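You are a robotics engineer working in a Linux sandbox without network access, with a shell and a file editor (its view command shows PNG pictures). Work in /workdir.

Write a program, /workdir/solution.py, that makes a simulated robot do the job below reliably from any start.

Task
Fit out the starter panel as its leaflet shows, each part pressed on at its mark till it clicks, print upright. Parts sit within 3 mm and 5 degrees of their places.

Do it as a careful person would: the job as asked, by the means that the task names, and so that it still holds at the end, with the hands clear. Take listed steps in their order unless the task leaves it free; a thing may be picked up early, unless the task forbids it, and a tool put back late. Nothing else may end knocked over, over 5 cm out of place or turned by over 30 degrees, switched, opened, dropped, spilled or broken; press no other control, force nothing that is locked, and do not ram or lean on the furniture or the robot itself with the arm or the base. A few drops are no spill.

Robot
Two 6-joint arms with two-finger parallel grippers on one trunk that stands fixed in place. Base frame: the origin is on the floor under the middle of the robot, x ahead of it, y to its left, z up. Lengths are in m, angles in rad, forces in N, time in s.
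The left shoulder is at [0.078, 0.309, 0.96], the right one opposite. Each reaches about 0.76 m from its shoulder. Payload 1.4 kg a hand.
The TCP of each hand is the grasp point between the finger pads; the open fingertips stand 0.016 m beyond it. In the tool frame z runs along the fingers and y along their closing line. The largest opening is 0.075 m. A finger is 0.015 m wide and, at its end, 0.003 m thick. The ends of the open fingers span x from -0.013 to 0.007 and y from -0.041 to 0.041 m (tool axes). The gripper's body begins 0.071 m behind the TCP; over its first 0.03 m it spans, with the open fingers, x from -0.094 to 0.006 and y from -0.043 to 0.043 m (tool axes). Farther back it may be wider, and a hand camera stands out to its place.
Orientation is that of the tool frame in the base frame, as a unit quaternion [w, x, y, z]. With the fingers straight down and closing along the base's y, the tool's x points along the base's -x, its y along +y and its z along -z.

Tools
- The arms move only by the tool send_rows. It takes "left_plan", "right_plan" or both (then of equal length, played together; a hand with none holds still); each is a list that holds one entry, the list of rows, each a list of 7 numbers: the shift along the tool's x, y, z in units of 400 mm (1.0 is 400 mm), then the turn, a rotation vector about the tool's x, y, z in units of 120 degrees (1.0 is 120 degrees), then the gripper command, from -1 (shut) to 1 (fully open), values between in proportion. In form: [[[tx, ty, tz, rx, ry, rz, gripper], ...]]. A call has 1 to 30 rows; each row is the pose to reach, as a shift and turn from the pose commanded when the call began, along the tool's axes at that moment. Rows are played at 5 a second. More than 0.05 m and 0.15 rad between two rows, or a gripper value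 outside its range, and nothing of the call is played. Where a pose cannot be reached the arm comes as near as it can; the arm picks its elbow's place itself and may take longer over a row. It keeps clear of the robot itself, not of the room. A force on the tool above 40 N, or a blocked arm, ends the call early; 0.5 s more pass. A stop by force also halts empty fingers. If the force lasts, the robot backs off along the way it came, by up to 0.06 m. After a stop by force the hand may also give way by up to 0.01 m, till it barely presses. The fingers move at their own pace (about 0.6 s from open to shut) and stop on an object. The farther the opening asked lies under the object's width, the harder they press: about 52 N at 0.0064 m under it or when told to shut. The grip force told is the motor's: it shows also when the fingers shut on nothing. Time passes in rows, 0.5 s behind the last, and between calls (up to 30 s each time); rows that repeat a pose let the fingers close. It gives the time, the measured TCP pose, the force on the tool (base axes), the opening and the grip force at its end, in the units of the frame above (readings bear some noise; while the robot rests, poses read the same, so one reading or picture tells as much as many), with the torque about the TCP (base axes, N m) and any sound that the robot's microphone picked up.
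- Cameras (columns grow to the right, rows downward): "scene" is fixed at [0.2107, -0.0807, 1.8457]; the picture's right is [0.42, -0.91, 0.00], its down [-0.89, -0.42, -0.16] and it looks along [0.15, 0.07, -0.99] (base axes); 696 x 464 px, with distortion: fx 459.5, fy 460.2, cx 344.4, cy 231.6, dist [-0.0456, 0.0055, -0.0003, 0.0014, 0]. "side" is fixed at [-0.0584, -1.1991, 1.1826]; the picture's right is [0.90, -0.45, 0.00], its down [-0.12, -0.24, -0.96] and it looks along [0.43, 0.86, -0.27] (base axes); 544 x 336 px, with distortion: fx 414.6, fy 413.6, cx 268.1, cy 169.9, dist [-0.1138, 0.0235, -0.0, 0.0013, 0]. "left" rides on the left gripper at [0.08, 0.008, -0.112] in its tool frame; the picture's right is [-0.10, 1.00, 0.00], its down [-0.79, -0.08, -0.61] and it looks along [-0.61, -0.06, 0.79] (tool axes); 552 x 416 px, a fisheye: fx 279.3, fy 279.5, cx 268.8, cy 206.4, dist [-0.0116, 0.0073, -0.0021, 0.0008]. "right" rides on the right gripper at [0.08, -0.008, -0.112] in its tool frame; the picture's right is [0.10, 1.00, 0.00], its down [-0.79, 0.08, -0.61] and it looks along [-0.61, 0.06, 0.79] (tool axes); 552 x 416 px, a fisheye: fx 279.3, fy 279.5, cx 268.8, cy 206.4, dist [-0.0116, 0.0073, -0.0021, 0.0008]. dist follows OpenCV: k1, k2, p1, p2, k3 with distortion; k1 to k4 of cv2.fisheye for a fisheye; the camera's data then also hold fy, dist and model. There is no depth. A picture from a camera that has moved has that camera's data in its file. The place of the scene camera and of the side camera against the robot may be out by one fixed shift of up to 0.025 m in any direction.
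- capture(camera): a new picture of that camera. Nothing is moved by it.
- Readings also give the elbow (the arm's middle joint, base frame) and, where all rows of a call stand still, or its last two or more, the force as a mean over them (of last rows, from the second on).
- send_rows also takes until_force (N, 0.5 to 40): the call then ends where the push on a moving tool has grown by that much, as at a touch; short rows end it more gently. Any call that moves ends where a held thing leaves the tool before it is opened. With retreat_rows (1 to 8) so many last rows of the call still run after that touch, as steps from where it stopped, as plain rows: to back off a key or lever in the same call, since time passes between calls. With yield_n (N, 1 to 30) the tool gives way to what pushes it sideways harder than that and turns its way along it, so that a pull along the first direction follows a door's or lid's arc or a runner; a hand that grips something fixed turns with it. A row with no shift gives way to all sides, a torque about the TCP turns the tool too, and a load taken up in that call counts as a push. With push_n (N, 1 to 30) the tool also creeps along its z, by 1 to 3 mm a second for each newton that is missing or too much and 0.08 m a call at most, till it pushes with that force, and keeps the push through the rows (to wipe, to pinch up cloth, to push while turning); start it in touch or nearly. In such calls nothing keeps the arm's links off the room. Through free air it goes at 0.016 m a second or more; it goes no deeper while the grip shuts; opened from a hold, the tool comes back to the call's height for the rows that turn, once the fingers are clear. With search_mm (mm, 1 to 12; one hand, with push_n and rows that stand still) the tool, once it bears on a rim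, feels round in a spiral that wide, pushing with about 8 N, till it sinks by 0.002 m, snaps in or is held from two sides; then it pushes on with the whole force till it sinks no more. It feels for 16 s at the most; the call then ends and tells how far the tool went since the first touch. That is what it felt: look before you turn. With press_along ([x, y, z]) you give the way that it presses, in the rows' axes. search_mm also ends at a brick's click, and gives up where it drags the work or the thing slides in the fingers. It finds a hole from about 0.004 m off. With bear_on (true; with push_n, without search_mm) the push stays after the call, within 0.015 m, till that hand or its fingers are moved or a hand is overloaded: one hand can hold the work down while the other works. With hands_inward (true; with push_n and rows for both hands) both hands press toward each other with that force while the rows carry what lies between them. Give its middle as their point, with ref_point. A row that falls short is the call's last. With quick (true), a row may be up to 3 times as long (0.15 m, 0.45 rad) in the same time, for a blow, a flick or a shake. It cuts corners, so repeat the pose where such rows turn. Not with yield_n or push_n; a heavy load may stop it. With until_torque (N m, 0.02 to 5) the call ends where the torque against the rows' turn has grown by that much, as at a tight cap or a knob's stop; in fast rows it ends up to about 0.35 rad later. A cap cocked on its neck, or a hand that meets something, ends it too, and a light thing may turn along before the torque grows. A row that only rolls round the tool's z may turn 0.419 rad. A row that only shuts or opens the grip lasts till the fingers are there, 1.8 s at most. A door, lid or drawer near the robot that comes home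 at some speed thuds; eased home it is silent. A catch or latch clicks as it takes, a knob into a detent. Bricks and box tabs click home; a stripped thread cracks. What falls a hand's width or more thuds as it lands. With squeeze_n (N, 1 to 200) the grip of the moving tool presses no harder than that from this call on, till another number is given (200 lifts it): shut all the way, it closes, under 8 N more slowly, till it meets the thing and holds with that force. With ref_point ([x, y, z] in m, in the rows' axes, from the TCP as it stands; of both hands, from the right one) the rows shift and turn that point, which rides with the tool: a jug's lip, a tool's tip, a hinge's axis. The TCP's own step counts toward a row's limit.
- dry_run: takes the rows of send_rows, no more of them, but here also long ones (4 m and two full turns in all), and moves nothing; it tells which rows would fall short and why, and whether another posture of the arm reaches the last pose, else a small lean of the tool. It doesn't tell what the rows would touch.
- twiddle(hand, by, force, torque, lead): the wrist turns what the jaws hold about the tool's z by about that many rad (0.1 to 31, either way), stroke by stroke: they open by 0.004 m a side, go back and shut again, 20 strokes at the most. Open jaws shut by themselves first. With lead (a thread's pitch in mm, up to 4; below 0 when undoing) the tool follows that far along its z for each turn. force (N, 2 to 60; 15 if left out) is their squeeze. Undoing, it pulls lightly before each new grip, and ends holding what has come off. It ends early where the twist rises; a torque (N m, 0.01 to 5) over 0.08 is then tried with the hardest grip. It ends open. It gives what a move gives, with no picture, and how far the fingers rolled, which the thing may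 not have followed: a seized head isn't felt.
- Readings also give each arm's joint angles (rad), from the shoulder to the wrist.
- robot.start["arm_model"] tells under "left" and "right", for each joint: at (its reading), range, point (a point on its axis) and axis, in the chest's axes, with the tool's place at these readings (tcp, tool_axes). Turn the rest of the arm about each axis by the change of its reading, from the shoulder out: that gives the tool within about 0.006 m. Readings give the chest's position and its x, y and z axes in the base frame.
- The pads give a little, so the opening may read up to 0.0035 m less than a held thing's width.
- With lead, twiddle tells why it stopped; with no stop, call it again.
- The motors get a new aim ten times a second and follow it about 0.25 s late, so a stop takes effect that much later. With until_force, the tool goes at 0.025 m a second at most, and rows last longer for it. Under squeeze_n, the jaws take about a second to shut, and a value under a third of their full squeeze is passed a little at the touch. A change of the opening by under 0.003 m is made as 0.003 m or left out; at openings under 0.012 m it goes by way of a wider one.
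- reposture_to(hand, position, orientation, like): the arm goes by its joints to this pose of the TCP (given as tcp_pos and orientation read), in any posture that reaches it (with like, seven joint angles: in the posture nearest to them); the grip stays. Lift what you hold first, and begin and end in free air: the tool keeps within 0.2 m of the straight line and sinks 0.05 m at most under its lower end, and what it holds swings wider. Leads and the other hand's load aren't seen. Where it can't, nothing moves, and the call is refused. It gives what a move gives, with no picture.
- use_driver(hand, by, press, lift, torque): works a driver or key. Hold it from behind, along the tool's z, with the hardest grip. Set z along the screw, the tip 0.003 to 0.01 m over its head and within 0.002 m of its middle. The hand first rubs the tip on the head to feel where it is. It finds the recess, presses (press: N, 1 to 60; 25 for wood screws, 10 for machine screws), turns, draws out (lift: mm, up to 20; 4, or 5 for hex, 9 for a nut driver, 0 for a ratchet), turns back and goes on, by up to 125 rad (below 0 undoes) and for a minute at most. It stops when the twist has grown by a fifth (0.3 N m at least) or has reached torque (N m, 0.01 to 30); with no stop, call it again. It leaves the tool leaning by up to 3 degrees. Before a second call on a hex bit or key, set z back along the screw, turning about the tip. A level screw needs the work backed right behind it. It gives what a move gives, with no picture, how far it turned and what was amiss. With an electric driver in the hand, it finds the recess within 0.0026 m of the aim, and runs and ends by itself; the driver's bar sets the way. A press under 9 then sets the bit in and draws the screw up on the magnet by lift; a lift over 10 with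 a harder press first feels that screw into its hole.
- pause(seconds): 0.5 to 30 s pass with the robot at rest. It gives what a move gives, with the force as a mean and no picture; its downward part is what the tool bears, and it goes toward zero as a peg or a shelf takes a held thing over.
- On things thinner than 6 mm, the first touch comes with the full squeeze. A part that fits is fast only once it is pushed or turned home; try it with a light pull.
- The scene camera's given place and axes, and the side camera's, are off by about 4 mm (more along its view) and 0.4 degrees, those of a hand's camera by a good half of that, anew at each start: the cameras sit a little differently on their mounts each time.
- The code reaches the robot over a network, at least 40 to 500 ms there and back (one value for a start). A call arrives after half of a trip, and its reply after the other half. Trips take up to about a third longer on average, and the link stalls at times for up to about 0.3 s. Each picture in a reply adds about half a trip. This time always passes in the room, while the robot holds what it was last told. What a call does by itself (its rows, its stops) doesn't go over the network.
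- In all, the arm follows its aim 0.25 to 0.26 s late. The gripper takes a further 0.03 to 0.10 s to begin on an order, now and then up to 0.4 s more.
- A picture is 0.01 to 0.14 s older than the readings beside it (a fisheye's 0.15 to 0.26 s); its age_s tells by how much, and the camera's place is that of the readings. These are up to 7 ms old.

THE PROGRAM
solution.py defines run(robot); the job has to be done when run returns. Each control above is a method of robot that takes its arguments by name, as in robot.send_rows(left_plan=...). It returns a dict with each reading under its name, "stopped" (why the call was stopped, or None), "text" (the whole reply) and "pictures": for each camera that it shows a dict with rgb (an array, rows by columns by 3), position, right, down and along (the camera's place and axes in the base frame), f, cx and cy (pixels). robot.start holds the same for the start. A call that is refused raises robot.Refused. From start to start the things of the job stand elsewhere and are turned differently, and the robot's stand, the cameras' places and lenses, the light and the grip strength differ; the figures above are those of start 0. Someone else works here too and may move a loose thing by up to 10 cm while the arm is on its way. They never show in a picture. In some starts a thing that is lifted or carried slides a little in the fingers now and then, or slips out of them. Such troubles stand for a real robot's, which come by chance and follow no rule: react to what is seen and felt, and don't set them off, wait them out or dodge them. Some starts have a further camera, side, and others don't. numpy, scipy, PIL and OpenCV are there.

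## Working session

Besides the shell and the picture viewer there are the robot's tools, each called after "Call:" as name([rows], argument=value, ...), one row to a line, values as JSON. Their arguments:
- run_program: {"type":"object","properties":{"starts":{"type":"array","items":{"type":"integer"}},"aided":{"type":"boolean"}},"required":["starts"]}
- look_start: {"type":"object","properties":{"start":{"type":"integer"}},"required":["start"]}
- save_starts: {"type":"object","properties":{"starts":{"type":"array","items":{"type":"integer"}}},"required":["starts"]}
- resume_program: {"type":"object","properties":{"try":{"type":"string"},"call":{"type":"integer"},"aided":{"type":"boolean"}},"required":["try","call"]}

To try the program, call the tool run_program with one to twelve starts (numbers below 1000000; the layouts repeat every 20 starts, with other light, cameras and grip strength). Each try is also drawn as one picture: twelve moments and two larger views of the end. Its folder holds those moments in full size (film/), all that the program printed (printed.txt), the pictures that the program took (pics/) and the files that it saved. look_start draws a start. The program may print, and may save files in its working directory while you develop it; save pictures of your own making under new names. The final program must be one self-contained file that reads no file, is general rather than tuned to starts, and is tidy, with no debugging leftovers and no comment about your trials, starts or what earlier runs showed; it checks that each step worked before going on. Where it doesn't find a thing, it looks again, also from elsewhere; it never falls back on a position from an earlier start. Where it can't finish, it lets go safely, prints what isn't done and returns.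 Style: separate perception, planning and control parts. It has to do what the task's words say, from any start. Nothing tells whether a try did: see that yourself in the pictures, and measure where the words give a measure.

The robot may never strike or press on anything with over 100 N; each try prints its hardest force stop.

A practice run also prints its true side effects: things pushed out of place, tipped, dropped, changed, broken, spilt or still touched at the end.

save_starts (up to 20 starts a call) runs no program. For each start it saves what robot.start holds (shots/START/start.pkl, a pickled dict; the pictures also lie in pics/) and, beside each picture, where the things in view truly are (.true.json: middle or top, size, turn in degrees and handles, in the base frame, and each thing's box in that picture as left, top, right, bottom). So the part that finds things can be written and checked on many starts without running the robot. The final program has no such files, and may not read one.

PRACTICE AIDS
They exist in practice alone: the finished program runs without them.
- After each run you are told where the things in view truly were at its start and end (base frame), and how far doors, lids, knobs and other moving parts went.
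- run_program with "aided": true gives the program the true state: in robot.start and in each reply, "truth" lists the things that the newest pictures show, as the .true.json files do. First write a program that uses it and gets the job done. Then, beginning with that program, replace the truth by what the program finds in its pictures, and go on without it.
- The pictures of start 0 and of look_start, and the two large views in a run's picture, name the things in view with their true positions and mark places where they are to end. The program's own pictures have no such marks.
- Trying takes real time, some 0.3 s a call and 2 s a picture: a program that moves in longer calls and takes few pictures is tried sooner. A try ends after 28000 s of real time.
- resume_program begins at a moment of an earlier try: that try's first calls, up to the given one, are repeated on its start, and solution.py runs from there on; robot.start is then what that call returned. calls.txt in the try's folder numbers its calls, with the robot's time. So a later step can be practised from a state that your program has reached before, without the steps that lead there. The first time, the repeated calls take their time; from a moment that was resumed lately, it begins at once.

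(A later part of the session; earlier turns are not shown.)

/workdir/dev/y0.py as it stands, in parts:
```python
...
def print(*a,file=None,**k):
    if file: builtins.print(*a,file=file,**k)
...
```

View /workdir/tmp/a.png

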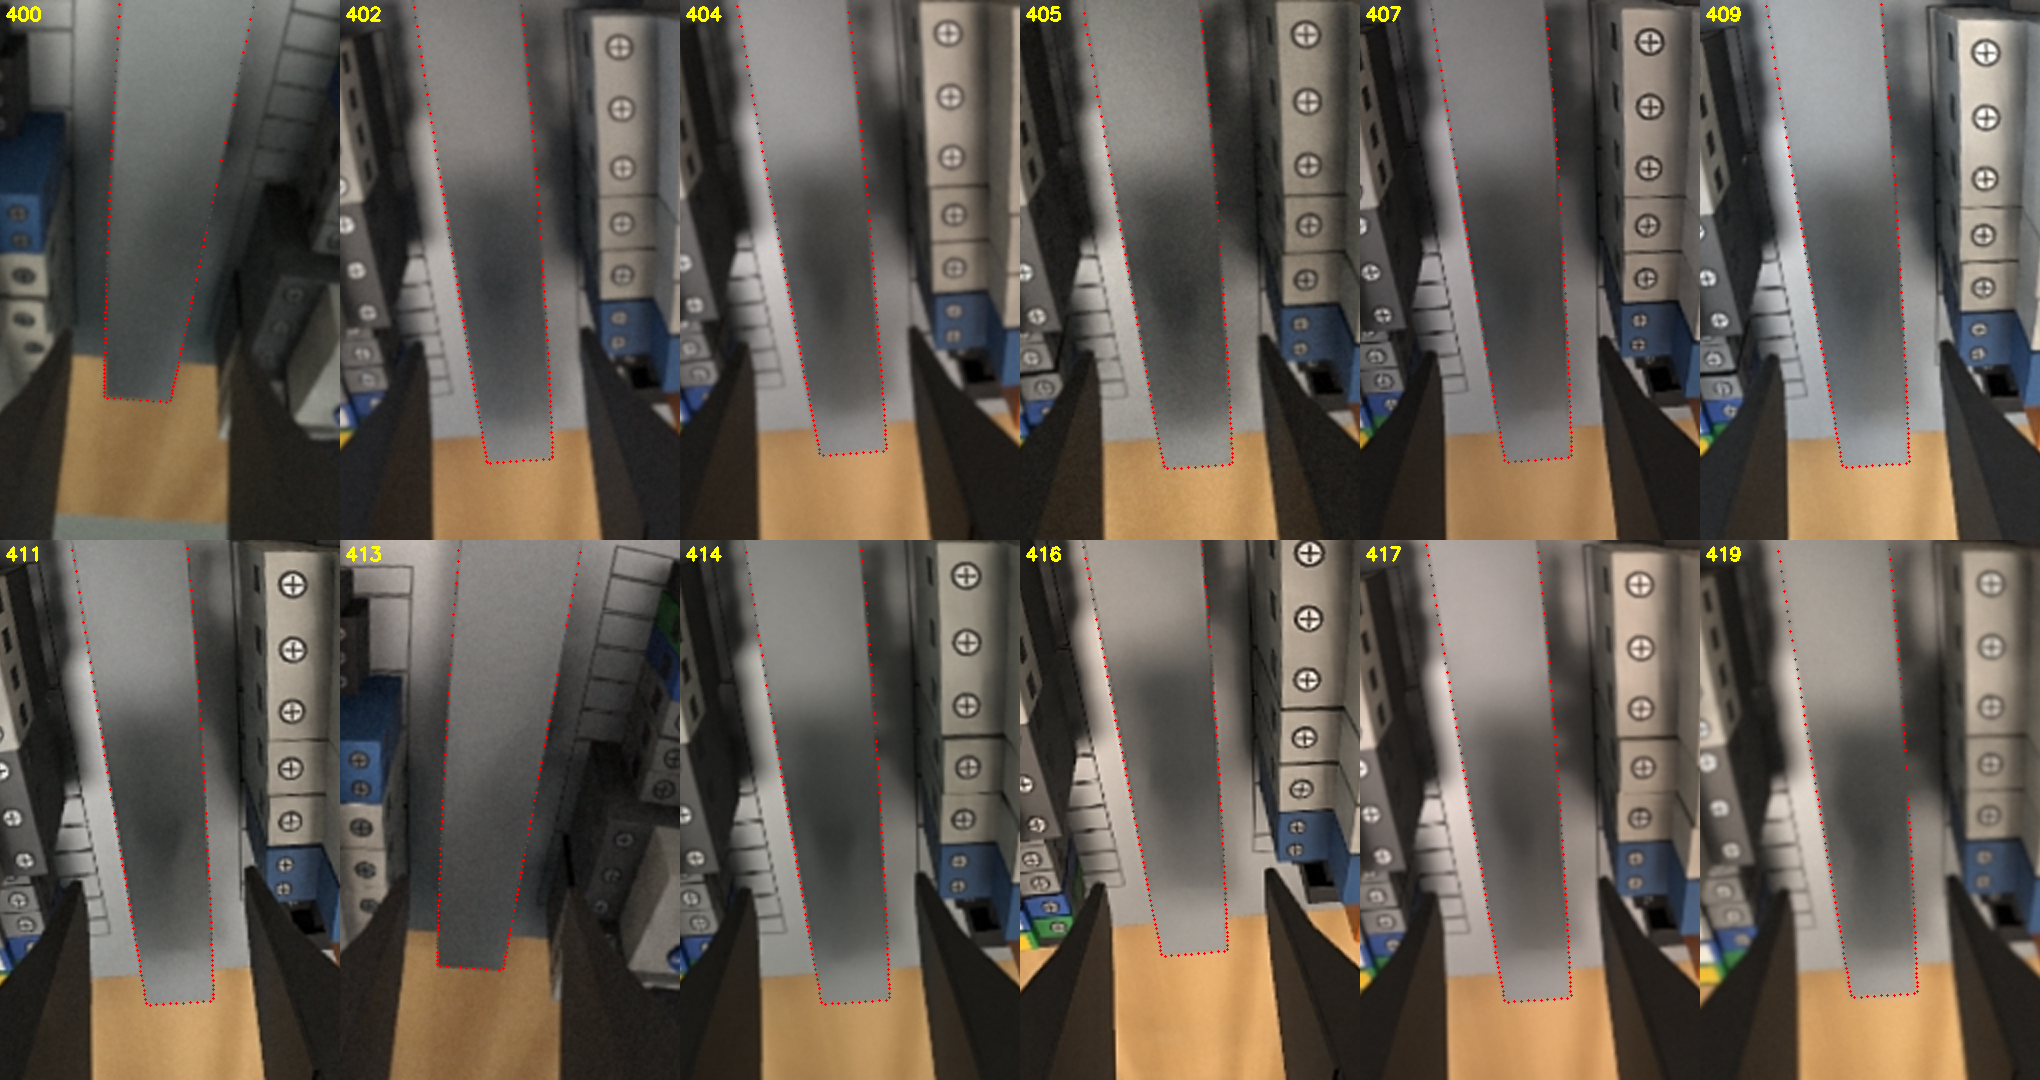

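Call:
run_program(starts=[421,423,426,428,430,432,435,438,440,445,455,456])

```text
start 421: the program ran to its end; ended at 1784 s after 1044 calls; force stops 0; side effects: none; picture: runs/032_start421/film.png
truly, at the start (base frame, m): wide breaker middle [0.513, 0.182, 0.755], turned 32.0 degrees; narrow breaker middle [0.458, 0.275, 0.766], turned -90.0 degrees; narrow breaker middle [0.338, 0.275, 0.766], turned -90.0 degrees; blue timer middle [0.395, 0.335, 0.738], turned 90.0 degrees; relay socket middle [0.231, 0.028, 0.744], turned 179.0 degrees; end stop middle [0.232, -0.217, 0.734], turned 29.0 degrees; rail contactor middle [0.338, 0.135, 0.768], turned -90.0 degrees; overload relay middle [0.473, -0.23, 0.765], turned -90.0 degrees; grey terminal middle [0.226, -0.137, 0.735], turned 0.0 degrees; grey terminal middle [0.229, -0.049, 0.735], turned 21.0 degrees; grey terminal middle [0.343, -0.202, 0.735], turned -71.0 degrees; blue terminal middle [0.357, -0.435, 0.732], turned -90.0 degrees; green terminal middle [0.254, -0.391, 0.735], turned 116.0 degrees; end stop middle [0.298, -0.315, 0.745], turned -90.0 degrees; orange relay middle [0.511, -0.463, 0.73], turned 65.0 degrees; black contact block middle [0.519, -0.325, 0.745], turned 157.0 degrees
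truly, at the end (base frame, m): wide breaker middle [0.465, 0.008, 0.774], turned -90.0 degrees; narrow breaker middle [0.465, -0.028, 0.774], turned -90.0 degrees; narrow breaker middle [0.465, -0.046, 0.774], turned -90.0 degrees; blue timer middle [0.465, -0.066, 0.772], turned -90.0 degrees; relay socket middle [0.465, -0.091, 0.752], turned 90.0 degrees; end stop middle [0.321, -0.125, 0.753], turned -90.0 degrees; rail contactor middle [0.321, 0.011, 0.776], turned -91.0 degrees; overload relay middle [0.321, -0.035, 0.773], turned -90.0 degrees; grey terminal middle [0.321, -0.076, 0.758], turned 90.0 degrees; grey terminal middle [0.321, -0.088, 0.758], turned 90.0 degrees; grey terminal middle [0.321, -0.063, 0.758], turned 89.0 degrees; blue terminal middle [0.321, -0.1, 0.758], turned -91.0 degrees; green terminal middle [0.321, -0.113, 0.758], turned -91.0 degrees; end stop middle [0.465, -0.11, 0.753], turned -90.0 degrees; orange relay middle [0.465, -0.091, 0.781], turned 90.0 degrees; black contact block middle [0.321, 0.011, 0.827], turned -90.0 degrees
Fitting the wide breaker: the right arm fell short: stopped in row 8 (right hand): the held thing left the tool; the commanded pose is now the measured one.
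Fitting the wide breaker: the wide breaker isn't where it was.
Fitting the grey terminal: something is in the way of the left hand.
Fitting the green terminal: the right arm fell short: stopped in row 5 (right hand): the held thing left the tool; the commanded pose is now the measured one.
The panel is fitted out.

start 423: the program ran to its end; ended at 1685 s after 1073 calls; force stops 0; side effects: none; picture: runs/032_start423/film.png
truly, at the start (base frame, m): wide breaker middle [0.553, 0.403, 0.752], turned 8.0 degrees; narrow breaker middle [0.458, 0.425, 0.766], turned -90.0 degrees; narrow breaker middle [0.338, 0.425, 0.766], turned -90.0 degrees; blue timer middle [0.454, 0.473, 0.74], turned 89.0 degrees; relay socket middle [0.338, 0.362, 0.744], turned -90.0 degrees; end stop middle [0.241, -0.233, 0.734], turned -145.0 degrees; rail contactor middle [0.338, 0.285, 0.768], turned -90.0 degrees; overload relay middle [0.473, -0.08, 0.765], turned -90.0 degrees; grey terminal middle [0.243, 0.005, 0.735], turned 20.0 degrees; grey terminal middle [0.37, -0.065, 0.735], turned -46.0 degrees; grey terminal middle [0.298, -0.065, 0.75], turned -90.0 degrees; blue terminal middle [0.315, -0.28, 0.733], turned -90.0 degrees; green terminal middle [0.226, 0.094, 0.735], turned 128.0 degrees; end stop middle [0.254, -0.168, 0.734], turned -87.0 degrees; orange relay middle [0.48, -0.167, 0.739], turned 165.0 degrees; black contact block middle [0.501, -0.291, 0.741], turned -45.0 degrees
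truly, at the end (base frame, m): wide breaker middle [0.465, 0.158, 0.774], turned -90.0 degrees; narrow breaker middle [0.465, 0.123, 0.774], turned -90.0 degrees; narrow breaker middle [0.465, 0.105, 0.774], turned -90.0 degrees; blue timer middle [0.466, 0.084, 0.772], turned -90.0 degrees; relay socket middle [0.465, 0.058, 0.752], turned 90.0 degrees; end stop middle [0.321, 0.026, 0.754], turned 90.0 degrees; rail contactor middle [0.322, 0.162, 0.776], turned -90.0 degrees; overload relay middle [0.322, 0.115, 0.773], turned -90.0 degrees; grey terminal middle [0.321, 0.063, 0.758], turned 90.0 degrees; grey terminal middle [0.321, 0.075, 0.758], turned 90.0 degrees; grey terminal middle [0.321, 0.087, 0.758], turned -90.0 degrees; blue terminal middle [0.321, 0.05, 0.758], turned 90.0 degrees; green terminal middle [0.322, 0.038, 0.758], turned 89.0 degrees; end stop middle [0.466, 0.039, 0.754], turned -90.0 degrees; orange relay middle [0.466, 0.058, 0.781], turned 90.0 degrees; black contact block middle [0.322, 0.162, 0.827], turned 90.0 degrees
Fitting the narrow breaker: the left arm fell short: stopped in row 6 (left hand): the held thing left the tool; the commanded pose is now the measured one.
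Fitting the narrow breaker: something is in the way of the left hand.
Fitting the green terminal: the green terminal isn't where it was.
The panel is fitted out.

start 426: the program ran to its end; ended at 2030 s after 1308 calls; force stops 0; side effects: none; picture: runs/032_start426/film.png
truly, at the start (base frame, m): wide breaker middle [0.582, 0.254, 0.755], turned 0.0 degrees; narrow breaker middle [0.508, 0.375, 0.766], turned -90.0 degrees; narrow breaker middle [0.388, 0.375, 0.766], turned -90.0 degrees; blue timer middle [0.458, 0.459, 0.735], turned 82.0 degrees; relay socket middle [0.388, 0.312, 0.744], turned -90.0 degrees; end stop middle [0.348, -0.165, 0.745], turned -90.0 degrees; rail contactor middle [0.388, 0.235, 0.768], turned -90.0 degrees; overload relay middle [0.523, -0.13, 0.765], turned -90.0 degrees; grey terminal middle [0.433, -0.115, 0.75], turned -90.0 degrees; grey terminal middle [0.433, -0.215, 0.75], turned -90.0 degrees; grey terminal middle [0.282, -0.142, 0.735], turned -136.0 degrees; blue terminal middle [0.284, -0.277, 0.735], turned -16.0 degrees; green terminal middle [0.433, -0.165, 0.75], turned -90.0 degrees; end stop middle [0.348, -0.215, 0.745], turned -90.0 degrees; orange relay middle [0.44, -0.329, 0.737], turned -90.0 degrees; black contact block middle [0.518, -0.371, 0.736], turned -158.0 degrees
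truly, at the end (base frame, m): wide breaker middle [0.515, 0.109, 0.774], turned -90.0 degrees; narrow breaker middle [0.516, 0.074, 0.774], turned -90.0 degrees; narrow breaker middle [0.515, 0.055, 0.774], turned -89.0 degrees; blue timer middle [0.516, 0.034, 0.772], turned -91.0 degrees; relay socket middle [0.515, 0.009, 0.752], turned -90.0 degrees; end stop middle [0.371, -0.024, 0.754], turned 90.0 degrees; rail contactor middle [0.372, 0.113, 0.776], turned -90.0 degrees; overload relay middle [0.372, 0.066, 0.773], turned -90.0 degrees; grey terminal middle [0.371, 0.037, 0.758], turned -88.0 degrees; grey terminal middle [0.371, 0.024, 0.758], turned -90.0 degrees; grey terminal middle [0.371, 0.012, 0.758], turned -90.0 degrees; blue terminal middle [0.371, 0.0, 0.758], turned -90.0 degrees; green terminal middle [0.371, -0.012, 0.758], turned 90.0 degrees; end stop middle [0.515, -0.01, 0.754], turned -90.0 degrees; orange relay middle [0.516, 0.009, 0.781], turned 89.0 degrees; black contact block middle [0.372, 0.113, 0.827], turned -90.0 degrees
Fitting the wide breaker: the wide breaker can't be lined up with its seat.
Fitting the narrow breaker: the narrow breaker has slid in the fingers.
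Fitting the grey terminal: the grey terminal didn't click.
Fitting the contact block: the contact block isn't where it was.
The panel is fitted out.

start 428: the program ran to its end; ended at 2124 s after 1083 calls; force stops 0; side effects: none; picture: runs/032_start428/film.png
truly, at the start (base frame, m): wide breaker middle [0.551, 0.195, 0.752], turned 0.0 degrees; narrow breaker middle [0.458, 0.325, 0.766], turned -90.0 degrees; narrow breaker middle [0.338, 0.325, 0.766], turned -90.0 degrees; blue timer middle [0.458, 0.268, 0.764], turned -90.0 degrees; relay socket middle [0.267, 0.381, 0.74], turned -4.0 degrees; end stop middle [0.236, 0.015, 0.734], turned -29.0 degrees; rail contactor middle [0.384, 0.156, 0.751], turned -42.0 degrees; overload relay middle [0.47, -0.422, 0.742], turned 113.0 degrees; grey terminal middle [0.39, -0.158, 0.735], turned 175.0 degrees; grey terminal middle [0.383, -0.265, 0.75], turned -90.0 degrees; grey terminal middle [0.242, -0.265, 0.735], turned 19.0 degrees; blue terminal middle [0.383, -0.315, 0.75], turned -90.0 degrees; green terminal middle [0.383, -0.215, 0.75], turned -90.0 degrees; end stop middle [0.25, -0.171, 0.734], turned 59.0 degrees; orange relay middle [0.473, -0.325, 0.749], turned -90.0 degrees; black contact block middle [0.5, -0.175, 0.745], turned 24.0 degrees
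truly, at the end (base frame, m): wide breaker middle [0.465, 0.057, 0.774], turned -90.0 degrees; narrow breaker middle [0.465, 0.003, 0.774], turned -90.0 degrees; narrow breaker middle [0.466, 0.022, 0.774], turned -91.0 degrees; blue timer middle [0.466, -0.017, 0.772], turned -90.0 degrees; relay socket middle [0.465, -0.042, 0.752], turned -90.0 degrees; end stop middle [0.321, -0.075, 0.753], turned -90.0 degrees; rail contactor middle [0.321, 0.061, 0.776], turned -90.0 degrees; overload relay middle [0.321, 0.016, 0.773], turned -90.0 degrees; grey terminal middle [0.321, -0.037, 0.758], turned -89.0 degrees; grey terminal middle [0.321, -0.013, 0.758], turned 90.0 degrees; grey terminal middle [0.321, -0.025, 0.758], turned -90.0 degrees; blue terminal middle [0.321, -0.05, 0.758], turned -90.0 degrees; green terminal middle [0.321, -0.062, 0.758], turned -89.0 degrees; end stop middle [0.465, -0.06, 0.754], turned -90.0 degrees; orange relay middle [0.465, -0.041, 0.781], turned 90.0 degrees; black contact block middle [0.321, 0.061, 0.827], turned -90.0 degrees
Fitting the timer: the timer can't be lined up with its seat.
The panel is fitted out.

start 430: the program ran to its end; ended at 1858 s after 999 calls; force stops 1, the hardest at 40 N; side effects: none; picture: runs/032_start430/film.png
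truly, at the start (base frame, m): wide breaker middle [0.596, 0.143, 0.753], turned 0.0 degrees; narrow breaker middle [0.508, 0.275, 0.766], turned -90.0 degrees; narrow breaker middle [0.388, 0.275, 0.766], turned -90.0 degrees; blue timer middle [0.505, 0.332, 0.738], turned 90.0 degrees; relay socket middle [0.393, 0.351, 0.733], turned -115.0 degrees; end stop middle [0.319, -0.392, 0.734], turned 32.0 degrees; rail contactor middle [0.388, 0.135, 0.768], turned -90.0 degrees; overload relay middle [0.523, -0.23, 0.765], turned -90.0 degrees; grey terminal middle [0.433, -0.215, 0.75], turned -90.0 degrees; grey terminal middle [0.433, -0.315, 0.75], turned -90.0 degrees; grey terminal middle [0.304, -0.204, 0.735], turned 17.0 degrees; blue terminal middle [0.418, -0.434, 0.732], turned -90.0 degrees; green terminal middle [0.284, -0.006, 0.735], turned 117.0 degrees; end stop middle [0.29, -0.325, 0.734], turned -160.0 degrees; orange relay middle [0.531, -0.456, 0.73], turned -177.0 degrees; black contact block middle [0.561, -0.371, 0.745], turned -38.0 degrees
truly, at the end (base frame, m): wide breaker middle [0.515, 0.008, 0.774], turned -90.0 degrees; narrow breaker middle [0.515, -0.027, 0.774], turned -90.0 degrees; narrow breaker middle [0.515, -0.045, 0.774], turned -91.0 degrees; blue timer middle [0.515, -0.066, 0.772], turned -90.0 degrees; relay socket middle [0.515, -0.092, 0.752], turned 90.0 degrees; end stop middle [0.515, -0.11, 0.753], turned 90.0 degrees; rail contactor middle [0.371, 0.011, 0.776], turned -90.0 degrees; overload relay middle [0.371, -0.034, 0.773], turned -90.0 degrees; grey terminal middle [0.371, -0.075, 0.758], turned -90.0 degrees; grey terminal middle [0.371, -0.062, 0.758], turned -90.0 degrees; grey terminal middle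 [0.371, -0.087, 0.758], turned 90.0 degrees; blue terminal middle [0.371, -0.1, 0.758], turned -90.0 degrees; green terminal middle [0.371, -0.112, 0.758], turned -90.0 degrees; end stop middle [0.371, -0.124, 0.753], turned -90.0 degrees; orange relay middle [0.515, -0.091, 0.781], turned -89.0 degrees; black contact block middle [0.372, 0.011, 0.827], turned 90.0 degrees
Fitting the relay socket: the relay socket isn't where it was.
Fitting the grey terminal: the right arm fell short: stopped in row 4 (right hand): the force on the tool passed its limit at 40 N (the readings are from after the stop); the commanded pose is now the measured one.
The panel is fitted out.

start 432: the program ran to its end; ended at 1293 s after 846 calls; force stops 0; side effects: none; picture: runs/032_start432/film.png
truly, at the start (base frame, m): wide breaker middle [0.557, 0.25, 0.752], turned -17.0 degrees; narrow breaker middle [0.458, 0.325, 0.766], turned -90.0 degrees; narrow breaker middle [0.338, 0.325, 0.766], turned -90.0 degrees; blue timer middle [0.458, 0.268, 0.764], turned -90.0 degrees; relay socket middle [0.338, 0.262, 0.744], turned -90.0 degrees; end stop middle [0.243, -0.33, 0.734], turned 142.0 degrees; rail contactor middle [0.338, 0.185, 0.768], turned -90.0 degrees; overload relay middle [0.516, -0.335, 0.751], turned 13.0 degrees; grey terminal middle [0.383, -0.165, 0.75], turned -90.0 degrees; grey terminal middle [0.383, -0.265, 0.75], turned -90.0 degrees; grey terminal middle [0.275, -0.238, 0.735], turned 10.0 degrees; blue terminal middle [0.383, -0.315, 0.75], turned -90.0 degrees; green terminal middle [0.383, -0.215, 0.75], turned -90.0 degrees; end stop middle [0.276, -0.132, 0.734], turned -88.0 degrees; orange relay middle [0.433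, -0.4, 0.73], turned -170.0 degrees; black contact block middle [0.508, -0.231, 0.745], turned -50.0 degrees
truly, at the end (base frame, m): wide breaker middle [0.465, 0.058, 0.774], turned -90.0 degrees; narrow breaker middle [0.466, 0.004, 0.774], turned -90.0 degrees; narrow breaker middle [0.466, 0.022, 0.774], turned -90.0 degrees; blue timer middle [0.466, -0.016, 0.772], turned -90.0 degrees; relay socket middle [0.465, -0.042, 0.752], turned 90.0 degrees; end stop middle [0.465, -0.06, 0.753], turned -90.0 degrees; rail contactor middle [0.321, 0.062, 0.776], turned -90.0 degrees; overload relay middle [0.321, 0.015, 0.773], turned -90.0 degrees; grey terminal middle [0.321, -0.026, 0.758], turned -90.0 degrees; grey terminal middle [0.321, -0.014, 0.758], turned -89.0 degrees; grey terminal middle [0.321, -0.038, 0.758], turned 90.0 degrees; blue terminal middle [0.321, -0.05, 0.758], turned -89.0 degrees; green terminal middle [0.321, -0.062, 0.758], turned 91.0 degrees; end stop middle [0.321, -0.074, 0.753], turned -90.0 degrees; orange relay middle [0.465, -0.041, 0.781], turned -90.0 degrees; black contact block middle [0.322, 0.062, 0.827], turned 90.0 degrees
The panel is fitted out.

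start 435: the program ran to its end; ended at 1814 s after 1162 calls; force stops 0; side effects: none; picture: runs/032_start435/film.png
truly, at the start (base frame, m): wide breaker middle [0.646, 0.25, 0.753], turned 0.0 degrees; narrow breaker middle [0.558, 0.325, 0.766], turned -90.0 degrees; narrow breaker middle [0.438, 0.325, 0.766], turned -90.0 degrees; blue timer middle [0.572, 0.4, 0.737], turned 90.0 degrees; relay socket middle [0.345, 0.369, 0.74], turned 176.0 degrees; end stop middle [0.372, -0.218, 0.734], turned 163.0 degrees; rail contactor middle [0.438, 0.185, 0.768], turned -90.0 degrees; overload relay middle [0.566, -0.411, 0.742], turned 115.0 degrees; grey terminal middle [0.428, -0.26, 0.735], turned 74.0 degrees; grey terminal middle [0.348, -0.302, 0.735], turned 44.0 degrees; grey terminal middle [0.398, -0.165, 0.75], turned -90.0 degrees; blue terminal middle [0.393, -0.385, 0.732], turned -90.0 degrees; green terminal middle [0.323, -0.242, 0.735], turned -155.0 degrees; end stop middle [0.332, -0.137, 0.734], turned -12.0 degrees; orange relay middle [0.598, -0.302, 0.739], turned 139.0 degrees; black contact block middle [0.604, -0.23, 0.745], turned -102.0 degrees
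truly, at the end (base frame, m): wide breaker middle [0.566, 0.057, 0.774], turned -90.0 degrees; narrow breaker middle [0.565, 0.004, 0.774], turned -90.0 degrees; narrow breaker middle [0.565, 0.022, 0.774], turned -90.0 degrees; blue timer middle [0.565, -0.016, 0.772], turned -90.0 degrees; relay socket middle [0.565, -0.042, 0.752], turned 90.0 degrees; end stop middle [0.566, -0.061, 0.753], turned -90.0 degrees; rail contactor middle [0.422, 0.062, 0.776], turned -90.0 degrees; overload relay middle [0.422, 0.015, 0.774], turned -90.0 degrees; grey terminal middle [0.421, -0.025, 0.758], turned 90.0 degrees; grey terminal middle [0.422, -0.037, 0.758], turned 90.0 degrees; grey terminal middle [0.422, -0.013, 0.758], turned 90.0 degrees; blue terminal middle [0.421, -0.05, 0.758], turned 91.0 degrees; green terminal middle [0.422, -0.062, 0.758], turned -90.0 degrees; end stop middle [0.421, -0.076, 0.753], turned -90.0 degrees; orange relay middle [0.566, -0.042, 0.781], turned -90.0 degrees; black contact block middle [0.422, 0.062, 0.827], turned -90.0 degrees
Fitting the contact block: the contact block can't be taken that way after all.
The panel is fitted out.

start 438: the program ran to its end; ended at 2075 s after 1161 calls; force stops 2, the hardest at 40 N; side effects: none; picture: runs/032_start438/film.png
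truly, at the start (base frame, m): wide breaker middle [0.62, 0.213, 0.746], turned -97.0 degrees; narrow breaker middle [0.508, 0.275, 0.766], turned -90.0 degrees; narrow breaker middle [0.388, 0.275, 0.766], turned -90.0 degrees; blue timer middle [0.545, 0.357, 0.736], turned 93.0 degrees; relay socket middle [0.388, 0.212, 0.744], turned -90.0 degrees; end stop middle [0.33, -0.205, 0.734], turned 177.0 degrees; rail contactor middle [0.388, 0.135, 0.768], turned -90.0 degrees; overload relay middle [0.523, -0.23, 0.765], turned -90.0 degrees; grey terminal middle [0.294, -0.366, 0.735], turned -89.0 degrees; grey terminal middle [0.286, -0.078, 0.735], turned 12.0 degrees; grey terminal middle [0.283, -0.21, 0.735], turned -22.0 degrees; blue terminal middle [0.411, -0.219, 0.735], turned -37.0 degrees; green terminal middle [0.433, -0.265, 0.75], turned -90.0 degrees; end stop middle [0.396, -0.43, 0.732], turned -90.0 degrees; orange relay middle [0.489, -0.441, 0.735], turned -90.0 degrees; black contact block middle [0.544, -0.314, 0.745], turned 163.0 degrees
truly, at the end (base frame, m): wide breaker middle [0.515, 0.008, 0.774], turned -90.0 degrees; narrow breaker middle [0.516, -0.046, 0.774], turned -90.0 degrees; narrow breaker middle [0.515, -0.027, 0.774], turned -89.0 degrees; blue timer middle [0.515, -0.066, 0.772], turned -90.0 degrees; relay socket middle [0.515, -0.091, 0.752], turned -90.0 degrees; end stop middle [0.371, -0.124, 0.753], turned -91.0 degrees; rail contactor middle [0.371, 0.011, 0.776], turned -90.0 degrees; overload relay middle [0.371, -0.035, 0.773], turned -90.0 degrees; grey terminal middle [0.372, -0.063, 0.758], turned -90.0 degrees; grey terminal middle [0.371, -0.075, 0.758], turned -90.0 degrees; grey terminal middle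 [0.371, -0.088, 0.758], turned -90.0 degrees; blue terminal middle [0.371, -0.1, 0.758], turned -90.0 degrees; green terminal middle [0.371, -0.112, 0.758], turned -90.0 degrees; end stop middle [0.515, -0.11, 0.753], turned -90.0 degrees; orange relay middle [0.515, -0.091, 0.781], turned 90.0 degrees; black contact block middle [0.371, 0.011, 0.827], turned -90.0 degrees
Fitting the wide breaker: the fingers didn't shut on the wide breaker as they should.
Fitting the narrow breaker: the left arm fell short: stopped in row 6 (left hand): the held thing left the tool; the commanded pose is now the measured one.
Fitting the narrow breaker: the right arm fell short: stopped in row 7 (right hand): the held thing left the tool; the commanded pose is now the measured one.
Fitting the end stop: the right arm fell short: stopped in row 3 (right hand): the force on the tool passed its limit at 40 N (the readings are from after the stop); the commanded pose is now the measured one.
Fitting the blue terminal: the right arm fell short: stopped in row 3 (right hand): the force on the tool passed its limit at 40 N (the readings are from after the stop); the commanded pose is now the measured one.
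The panel is fitted out.

start 440: the program ran to its end; ended at 1995 s after 1211 calls; force stops 0; side effects: none; picture: runs/032_start440/film.png
truly, at the start (base frame, m): wide breaker middle [0.648, 0.147, 0.752], turned 0.0 degrees; narrow breaker middle [0.558, 0.275, 0.766], turned -90.0 degrees; narrow breaker middle [0.438, 0.275, 0.766], turned -90.0 degrees; blue timer middle [0.558, 0.218, 0.764], turned -90.0 degrees; relay socket middle [0.417, 0.317, 0.744], turned 99.0 degrees; end stop middle [0.441, -0.429, 0.732], turned -90.0 degrees; rail contactor middle [0.438, 0.135, 0.768], turned -90.0 degrees; overload relay middle [0.573, -0.23, 0.765], turned -90.0 degrees; grey terminal middle [0.325, -0.218, 0.735], turned 109.0 degrees; grey terminal middle [0.492, -0.205, 0.735], turned 113.0 degrees; grey terminal middle [0.414, -0.208, 0.735], turned 19.0 degrees; blue terminal middle [0.355, -0.363, 0.735], turned 0.0 degrees; green terminal middle [0.347, -0.292, 0.735], turned 0.0 degrees; end stop middle [0.398, -0.315, 0.745], turned -90.0 degrees; orange relay middle [0.611, -0.31, 0.739], turned -18.0 degrees; black contact block middle [0.523, -0.463, 0.736], turned -7.0 degrees
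truly, at the end (base frame, m): wide breaker middle [0.566, 0.008, 0.774], turned -90.0 degrees; narrow breaker middle [0.565, -0.046, 0.774], turned -90.0 degrees; narrow breaker middle [0.565, -0.028, 0.774], turned -90.0 degrees; blue timer middle [0.565, -0.066, 0.772], turned -90.0 degrees; relay socket middle [0.565, -0.091, 0.752], turned 91.0 degrees; end stop middle [0.421, -0.124, 0.753], turned 89.0 degrees; rail contactor middle [0.421, 0.012, 0.776], turned -90.0 degrees; overload relay middle [0.422, -0.034, 0.774], turned -90.0 degrees; grey terminal middle [0.421, -0.087, 0.758], turned -90.0 degrees; grey terminal middle [0.421, -0.062, 0.758], turned 89.0 degrees; grey terminal middle [0.422, -0.074, 0.758], turned -90.0 degrees; blue terminal middle [0.422, -0.1, 0.758], turned 90.0 degrees; green terminal middle [0.422, -0.112, 0.758], turned 89.0 degrees; end stop middle [0.565, -0.11, 0.753], turned -89.0 degrees; orange relay middle [0.566, -0.091, 0.781], turned -90.0 degrees; black contact block middle [0.421, 0.012, 0.827], turned 90.0 degrees
Fitting the grey terminal: the right arm fell short: out of reach.
Fitting the grey terminal: the right arm fell short: out of reach.
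The panel is fitted out.

start 445: the program ran to its end; ended at 2239 s after 1374 calls; force stops 2, the hardest at 40 N; side effects: none; picture: runs/032_start445/film.png
truly, at the start (base frame, m): wide breaker middle [0.608, 0.35, 0.752], turned 0.0 degrees; narrow breaker middle [0.508, 0.375, 0.766], turned -90.0 degrees; narrow breaker middle [0.388, 0.375, 0.766], turned -90.0 degrees; blue timer middle [0.432, 0.453, 0.736], turned 66.0 degrees; relay socket middle [0.388, 0.312, 0.744], turned -90.0 degrees; end stop middle [0.348, -0.165, 0.745], turned -90.0 degrees; rail contactor middle [0.388, 0.235, 0.768], turned -90.0 degrees; overload relay middle [0.564, -0.152, 0.751], turned -4.0 degrees; grey terminal middle [0.296, -0.103, 0.735], turned 32.0 degrees; grey terminal middle [0.407, -0.083, 0.735], turned 57.0 degrees; grey terminal middle [0.272, -0.166, 0.735], turned -165.0 degrees; blue terminal middle [0.367, -0.329, 0.733], turned -90.0 degrees; green terminal middle [0.292, -0.282, 0.735], turned -87.0 degrees; end stop middle [0.432, -0.213, 0.734], turned -101.0 degrees; orange relay middle [0.564, -0.28, 0.739], turned -179.0 degrees; black contact block middle [0.466, -0.334, 0.742], turned 162.0 degrees
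truly, at the end (base frame, m): wide breaker middle [0.516, 0.108, 0.774], turned -89.0 degrees; narrow breaker middle [0.517, 0.055, 0.774], turned -89.0 degrees; narrow breaker middle [0.517, 0.073, 0.774], turned -89.0 degrees; blue timer middle [0.517, 0.034, 0.772], turned -89.0 degrees; relay socket middle [0.518, 0.008, 0.752], turned -89.0 degrees; end stop middle [0.518, -0.011, 0.753], turned -88.0 degrees; rail contactor middle [0.372, 0.108, 0.776], turned -89.0 degrees; overload relay middle [0.373, 0.063, 0.773], turned -89.0 degrees; grey terminal middle [0.373, 0.035, 0.758], turned 91.0 degrees; grey terminal middle [0.374, 0.01, 0.758], turned 91.0 degrees; grey terminal middle [0.374, 0.023, 0.758], turned 91.0 degrees; blue terminal middle [0.374, -0.002, 0.758], turned 91.0 degrees; green terminal middle [0.374, -0.015, 0.758], turned 91.0 degrees; end stop middle [0.375, -0.026, 0.753], turned 91.0 degrees; orange relay middle [0.519, 0.009, 0.782], turned 91.0 degrees; black contact block middle [0.372, 0.108, 0.827], turned -90.0 degrees
Fitting the blue terminal: the right arm fell short: stopped in row 4 (right hand): the force on the tool passed its limit at 40 N (the readings are from after the stop); the commanded pose is now the measured one.
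Fitting the green terminal: a fitted part has come off.
Fitting the blue terminal: the left arm fell short: stopped in row 8 (left hand): the force on the tool passed its limit at 40 N (the readings are from after the stop); the commanded pose is now the measured one.
Fitting the green terminal: a fitted part has come off.
Fitting the orange relay: the orange relay didn't click.
The panel is fitted out.

start 455: the program ran to its end; ended at 2189 s after 1368 calls; force stops 0; side effects: none; picture: runs/032_start455/film.png
truly, at the start (base frame, m): wide breaker middle [0.646, 0.25, 0.753], turned 0.0 degrees; narrow breaker middle [0.558, 0.325, 0.766], turned -90.0 degrees; narrow breaker middle [0.438, 0.325, 0.766], turned -90.0 degrees; blue timer middle [0.572, 0.4, 0.737], turned 90.0 degrees; relay socket middle [0.345, 0.369, 0.74], turned 176.0 degrees; end stop middle [0.372, -0.218, 0.734], turned 163.0 degrees; rail contactor middle [0.438, 0.185, 0.768], turned -90.0 degrees; overload relay middle [0.566, -0.411, 0.742], turned 115.0 degrees; grey terminal middle [0.428, -0.26, 0.735], turned 74.0 degrees; grey terminal middle [0.348, -0.302, 0.735], turned 44.0 degrees; grey terminal middle [0.398, -0.165, 0.75], turned -90.0 degrees; blue terminal middle [0.393, -0.385, 0.732], turned -90.0 degrees; green terminal middle [0.323, -0.242, 0.735], turned -155.0 degrees; end stop middle [0.332, -0.137, 0.734], turned -12.0 degrees; orange relay middle [0.598, -0.302, 0.739], turned 139.0 degrees; black contact block middle [0.604, -0.23, 0.745], turned -102.0 degrees
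truly, at the end (base frame, m): wide breaker middle [0.565, 0.058, 0.774], turned -90.0 degrees; narrow breaker middle [0.566, 0.004, 0.774], turned -90.0 degrees; narrow breaker middle [0.565, 0.022, 0.774], turned -90.0 degrees; blue timer middle [0.565, -0.016, 0.772], turned -90.0 degrees; relay socket middle [0.565, -0.042, 0.752], turned 90.0 degrees; end stop middle [0.565, -0.06, 0.753], turned -90.0 degrees; rail contactor middle [0.421, 0.062, 0.776], turned -90.0 degrees; overload relay middle [0.421, 0.016, 0.773], turned -90.0 degrees; grey terminal middle [0.421, -0.025, 0.758], turned 90.0 degrees; grey terminal middle [0.421, -0.037, 0.758], turned 89.0 degrees; grey terminal middle [0.421, -0.013, 0.758], turned 90.0 degrees; blue terminal middle [0.421, -0.05, 0.758], turned -90.0 degrees; green terminal middle [0.421, -0.062, 0.758], turned -89.0 degrees; end stop middle [0.422, -0.074, 0.754], turned -91.0 degrees; orange relay middle [0.565, -0.042, 0.781], turned -90.0 degrees; black contact block middle [0.422, 0.062, 0.827], turned 90.0 degrees
Fitting the wide breaker: the left arm fell short: stopped in row 7 (left hand): the held thing left the tool; the commanded pose is now the measured one.
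Fitting the narrow breaker: the right arm fell short: stopped in row 7 (right hand): the held thing left the tool; the commanded pose is now the measured one.
Fitting the narrow breaker: the right arm fell short: stopped in row 6 (right hand): the held thing left the tool; the commanded pose is now the measured one.
Fitting the contact block: the right arm fell short: stopped in row 8 (right hand): the held thing left the tool; the commanded pose is now the measured one.
The panel is fitted out.

start 456: the program ran to its end; ended at 2177 s after 1132 calls; force stops 0; side effects: none; picture: runs/032_start456/film.png
truly, at the start (base frame, m): wide breaker middle [0.638, 0.187, 0.754], turned 0.0 degrees; narrow breaker middle [0.558, 0.325, 0.766], turned -90.0 degrees; narrow breaker middle [0.438, 0.325, 0.766], turned -90.0 degrees; blue timer middle [0.504, 0.383, 0.738], turned 90.0 degrees; relay socket middle [0.41, 0.404, 0.733], turned -78.0 degrees; end stop middle [0.398, -0.215, 0.745], turned -90.0 degrees; rail contactor middle [0.438, 0.185, 0.768], turned -90.0 degrees; overload relay middle [0.61, -0.229, 0.751], turned 9.0 degrees; grey terminal middle [0.398, -0.379, 0.733], turned -90.0 degrees; grey terminal middle [0.349, -0.307, 0.735], turned -39.0 degrees; grey terminal middle [0.341, -0.149, 0.735], turned 65.0 degrees; blue terminal middle [0.346, -0.234, 0.735], turned -173.0 degrees; green terminal middle [0.334, -0.098, 0.735], turned 4.0 degrees; end stop middle [0.48, -0.143, 0.734], turned 62.0 degrees; orange relay middle [0.604, -0.31, 0.739], turned 58.0 degrees; black contact block middle [0.523, -0.412, 0.736], turned -90.0 degrees
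truly, at the end (base frame, m): wide breaker middle [0.565, 0.058, 0.774], turned -90.0 degrees; narrow breaker middle [0.565, 0.022, 0.774], turned -90.0 degrees; narrow breaker middle [0.566, 0.005, 0.774], turned -90.0 degrees; blue timer middle [0.565, -0.016, 0.772], turned -90.0 degrees; relay socket middle [0.565, -0.042, 0.752], turned -90.0 degrees; end stop middle [0.565, -0.06, 0.754], turned -91.0 degrees; rail contactor middle [0.421, 0.062, 0.776], turned -90.0 degrees; overload relay middle [0.422, 0.017, 0.773], turned -90.0 degrees; grey terminal middle [0.422, -0.024, 0.758], turned 90.0 degrees; grey terminal middle [0.421, -0.037, 0.758], turned 91.0 degrees; grey terminal middle [0.421, -0.012, 0.758], turned 90.0 degrees; blue terminal middle [0.422, -0.049, 0.758], turned 90.0 degrees; green terminal middle [0.421, -0.063, 0.758], turned 90.0 degrees; end stop middle [0.421, -0.074, 0.753], turned 90.0 degrees; orange relay middle [0.565, -0.041, 0.781], turned -90.0 degrees; black contact block middle [0.422, 0.062, 0.827], turned 90.0 degrees
The panel is fitted out.
```

```bash
cd /workdir && cmp solution.py old/final_031.py && cmp solution.py runs/032_start445/solution.py && echo same && python tmp/z3.py 032 "{1:(.3935,-.05),3:(.3935,.1),6:(.4435,.05),8:(.3935,0),10:(.4435,-.05),12:(.3935,0),15:(.4935,0),18:(.4435,-.05)}" && python - <<'E'
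import numpy as np
# start 445: true end positions against the marks, with the panel's own pose fitted
P=np.array([[.516,.108],[.517,.073],[.517,.055],[.517,.034],[.518,.008],[.518,-.011],[.372,.108],[.373,.063],[.373,.035],[.374,.023],[.374,.010],[.374,-.002],[.374,-.015],[.375,-.026],[.519,.009],[.372,.108]])*1000
M=np.array([(72,-x) for x in(-57.8,-22,-3.8,16.7,41.8,60.7)]+[(-72,-x) for x in(-61.8,-16.2,12.9,25.5,38.1,50.7,63.3,74.6)]+[(72,-41.8),(-72,61.8)])
p=P@[1,1j]; m=M@[1,1j]; r=np.vdot(m-m.mean(),p-p.mean()); r/=abs(r); o=p.mean()-r*m.mean()
print('panel origin',o,'moved',o-(443.5+50j),'deg',np.degrees(np.angle(r))); print('residuals',np.abs(p-o-r*m).round(1))
E
```

```text
same
421 panel match 0.63 cover match 0.91 mm [-0.  -0.1 -1.6] deg [ 0.2 -1.2 -0.1]
423 panel match 0.66 cover match 0.92 mm [-0.3 -0.2 -1. ] deg [ 0.2 -0.8  0. ]
426 panel match 0.68 cover match 0.92 mm [-0.6 -0.3 -1.1] deg [ 0.  -0.8 -0. ]
428 panel match 0.62 cover match 0.86 mm [-0.5 -0.  -1.4] deg [ 0.1 -1.1  0.1]
430 panel match 0.67 cover match 0.87 mm [-0.8 -0.2 -0. ] deg [-0.1 -0.6 -0.1]
432 panel match 0.65 cover match 0.89 mm [ 0.4 -0.4 -0.9] deg [ 0.3 -0.6  0.1]
435 panel match 0.69 cover match 0.91 mm [-1.  -0.2 -0.3] deg [ 0.2 -0.8  0.2]
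438 panel match 0.68 cover match 0.84 mm [-0.6 -0.1 -1.6] deg [-0.   0.8 -0.1]
440 panel match 0.68 cover match 0.89 mm [-0.4 -0.2 -1.3] deg [-0.3  0.6 -0.2]
445 panel match 0.61 cover match 0.88 mm [ 0.3 -0.2 -0.8] deg [ 0.2 -0.7 -0.4]
455 panel match 0.70 cover match 0.91 mm [-0.9 -0.  -0. ] deg [ 0.1 -0.5  0.1]
456 panel match 0.65 cover match 0.85 mm [-0.  -0.2 -0.6] deg [ 0.1 -0.6 -0.2]
panel origin (445.18950204471986+49.0913272978972j) moved (1.689502044719859-0.9086727021027983j) deg 1.1139745592966916
residuals [0.3 0.6 0.7 0.5 0.7 0.9 1.5 0.9 0.5 0.9 0.4 1.  0.7 1.  1.1 1.5]
```

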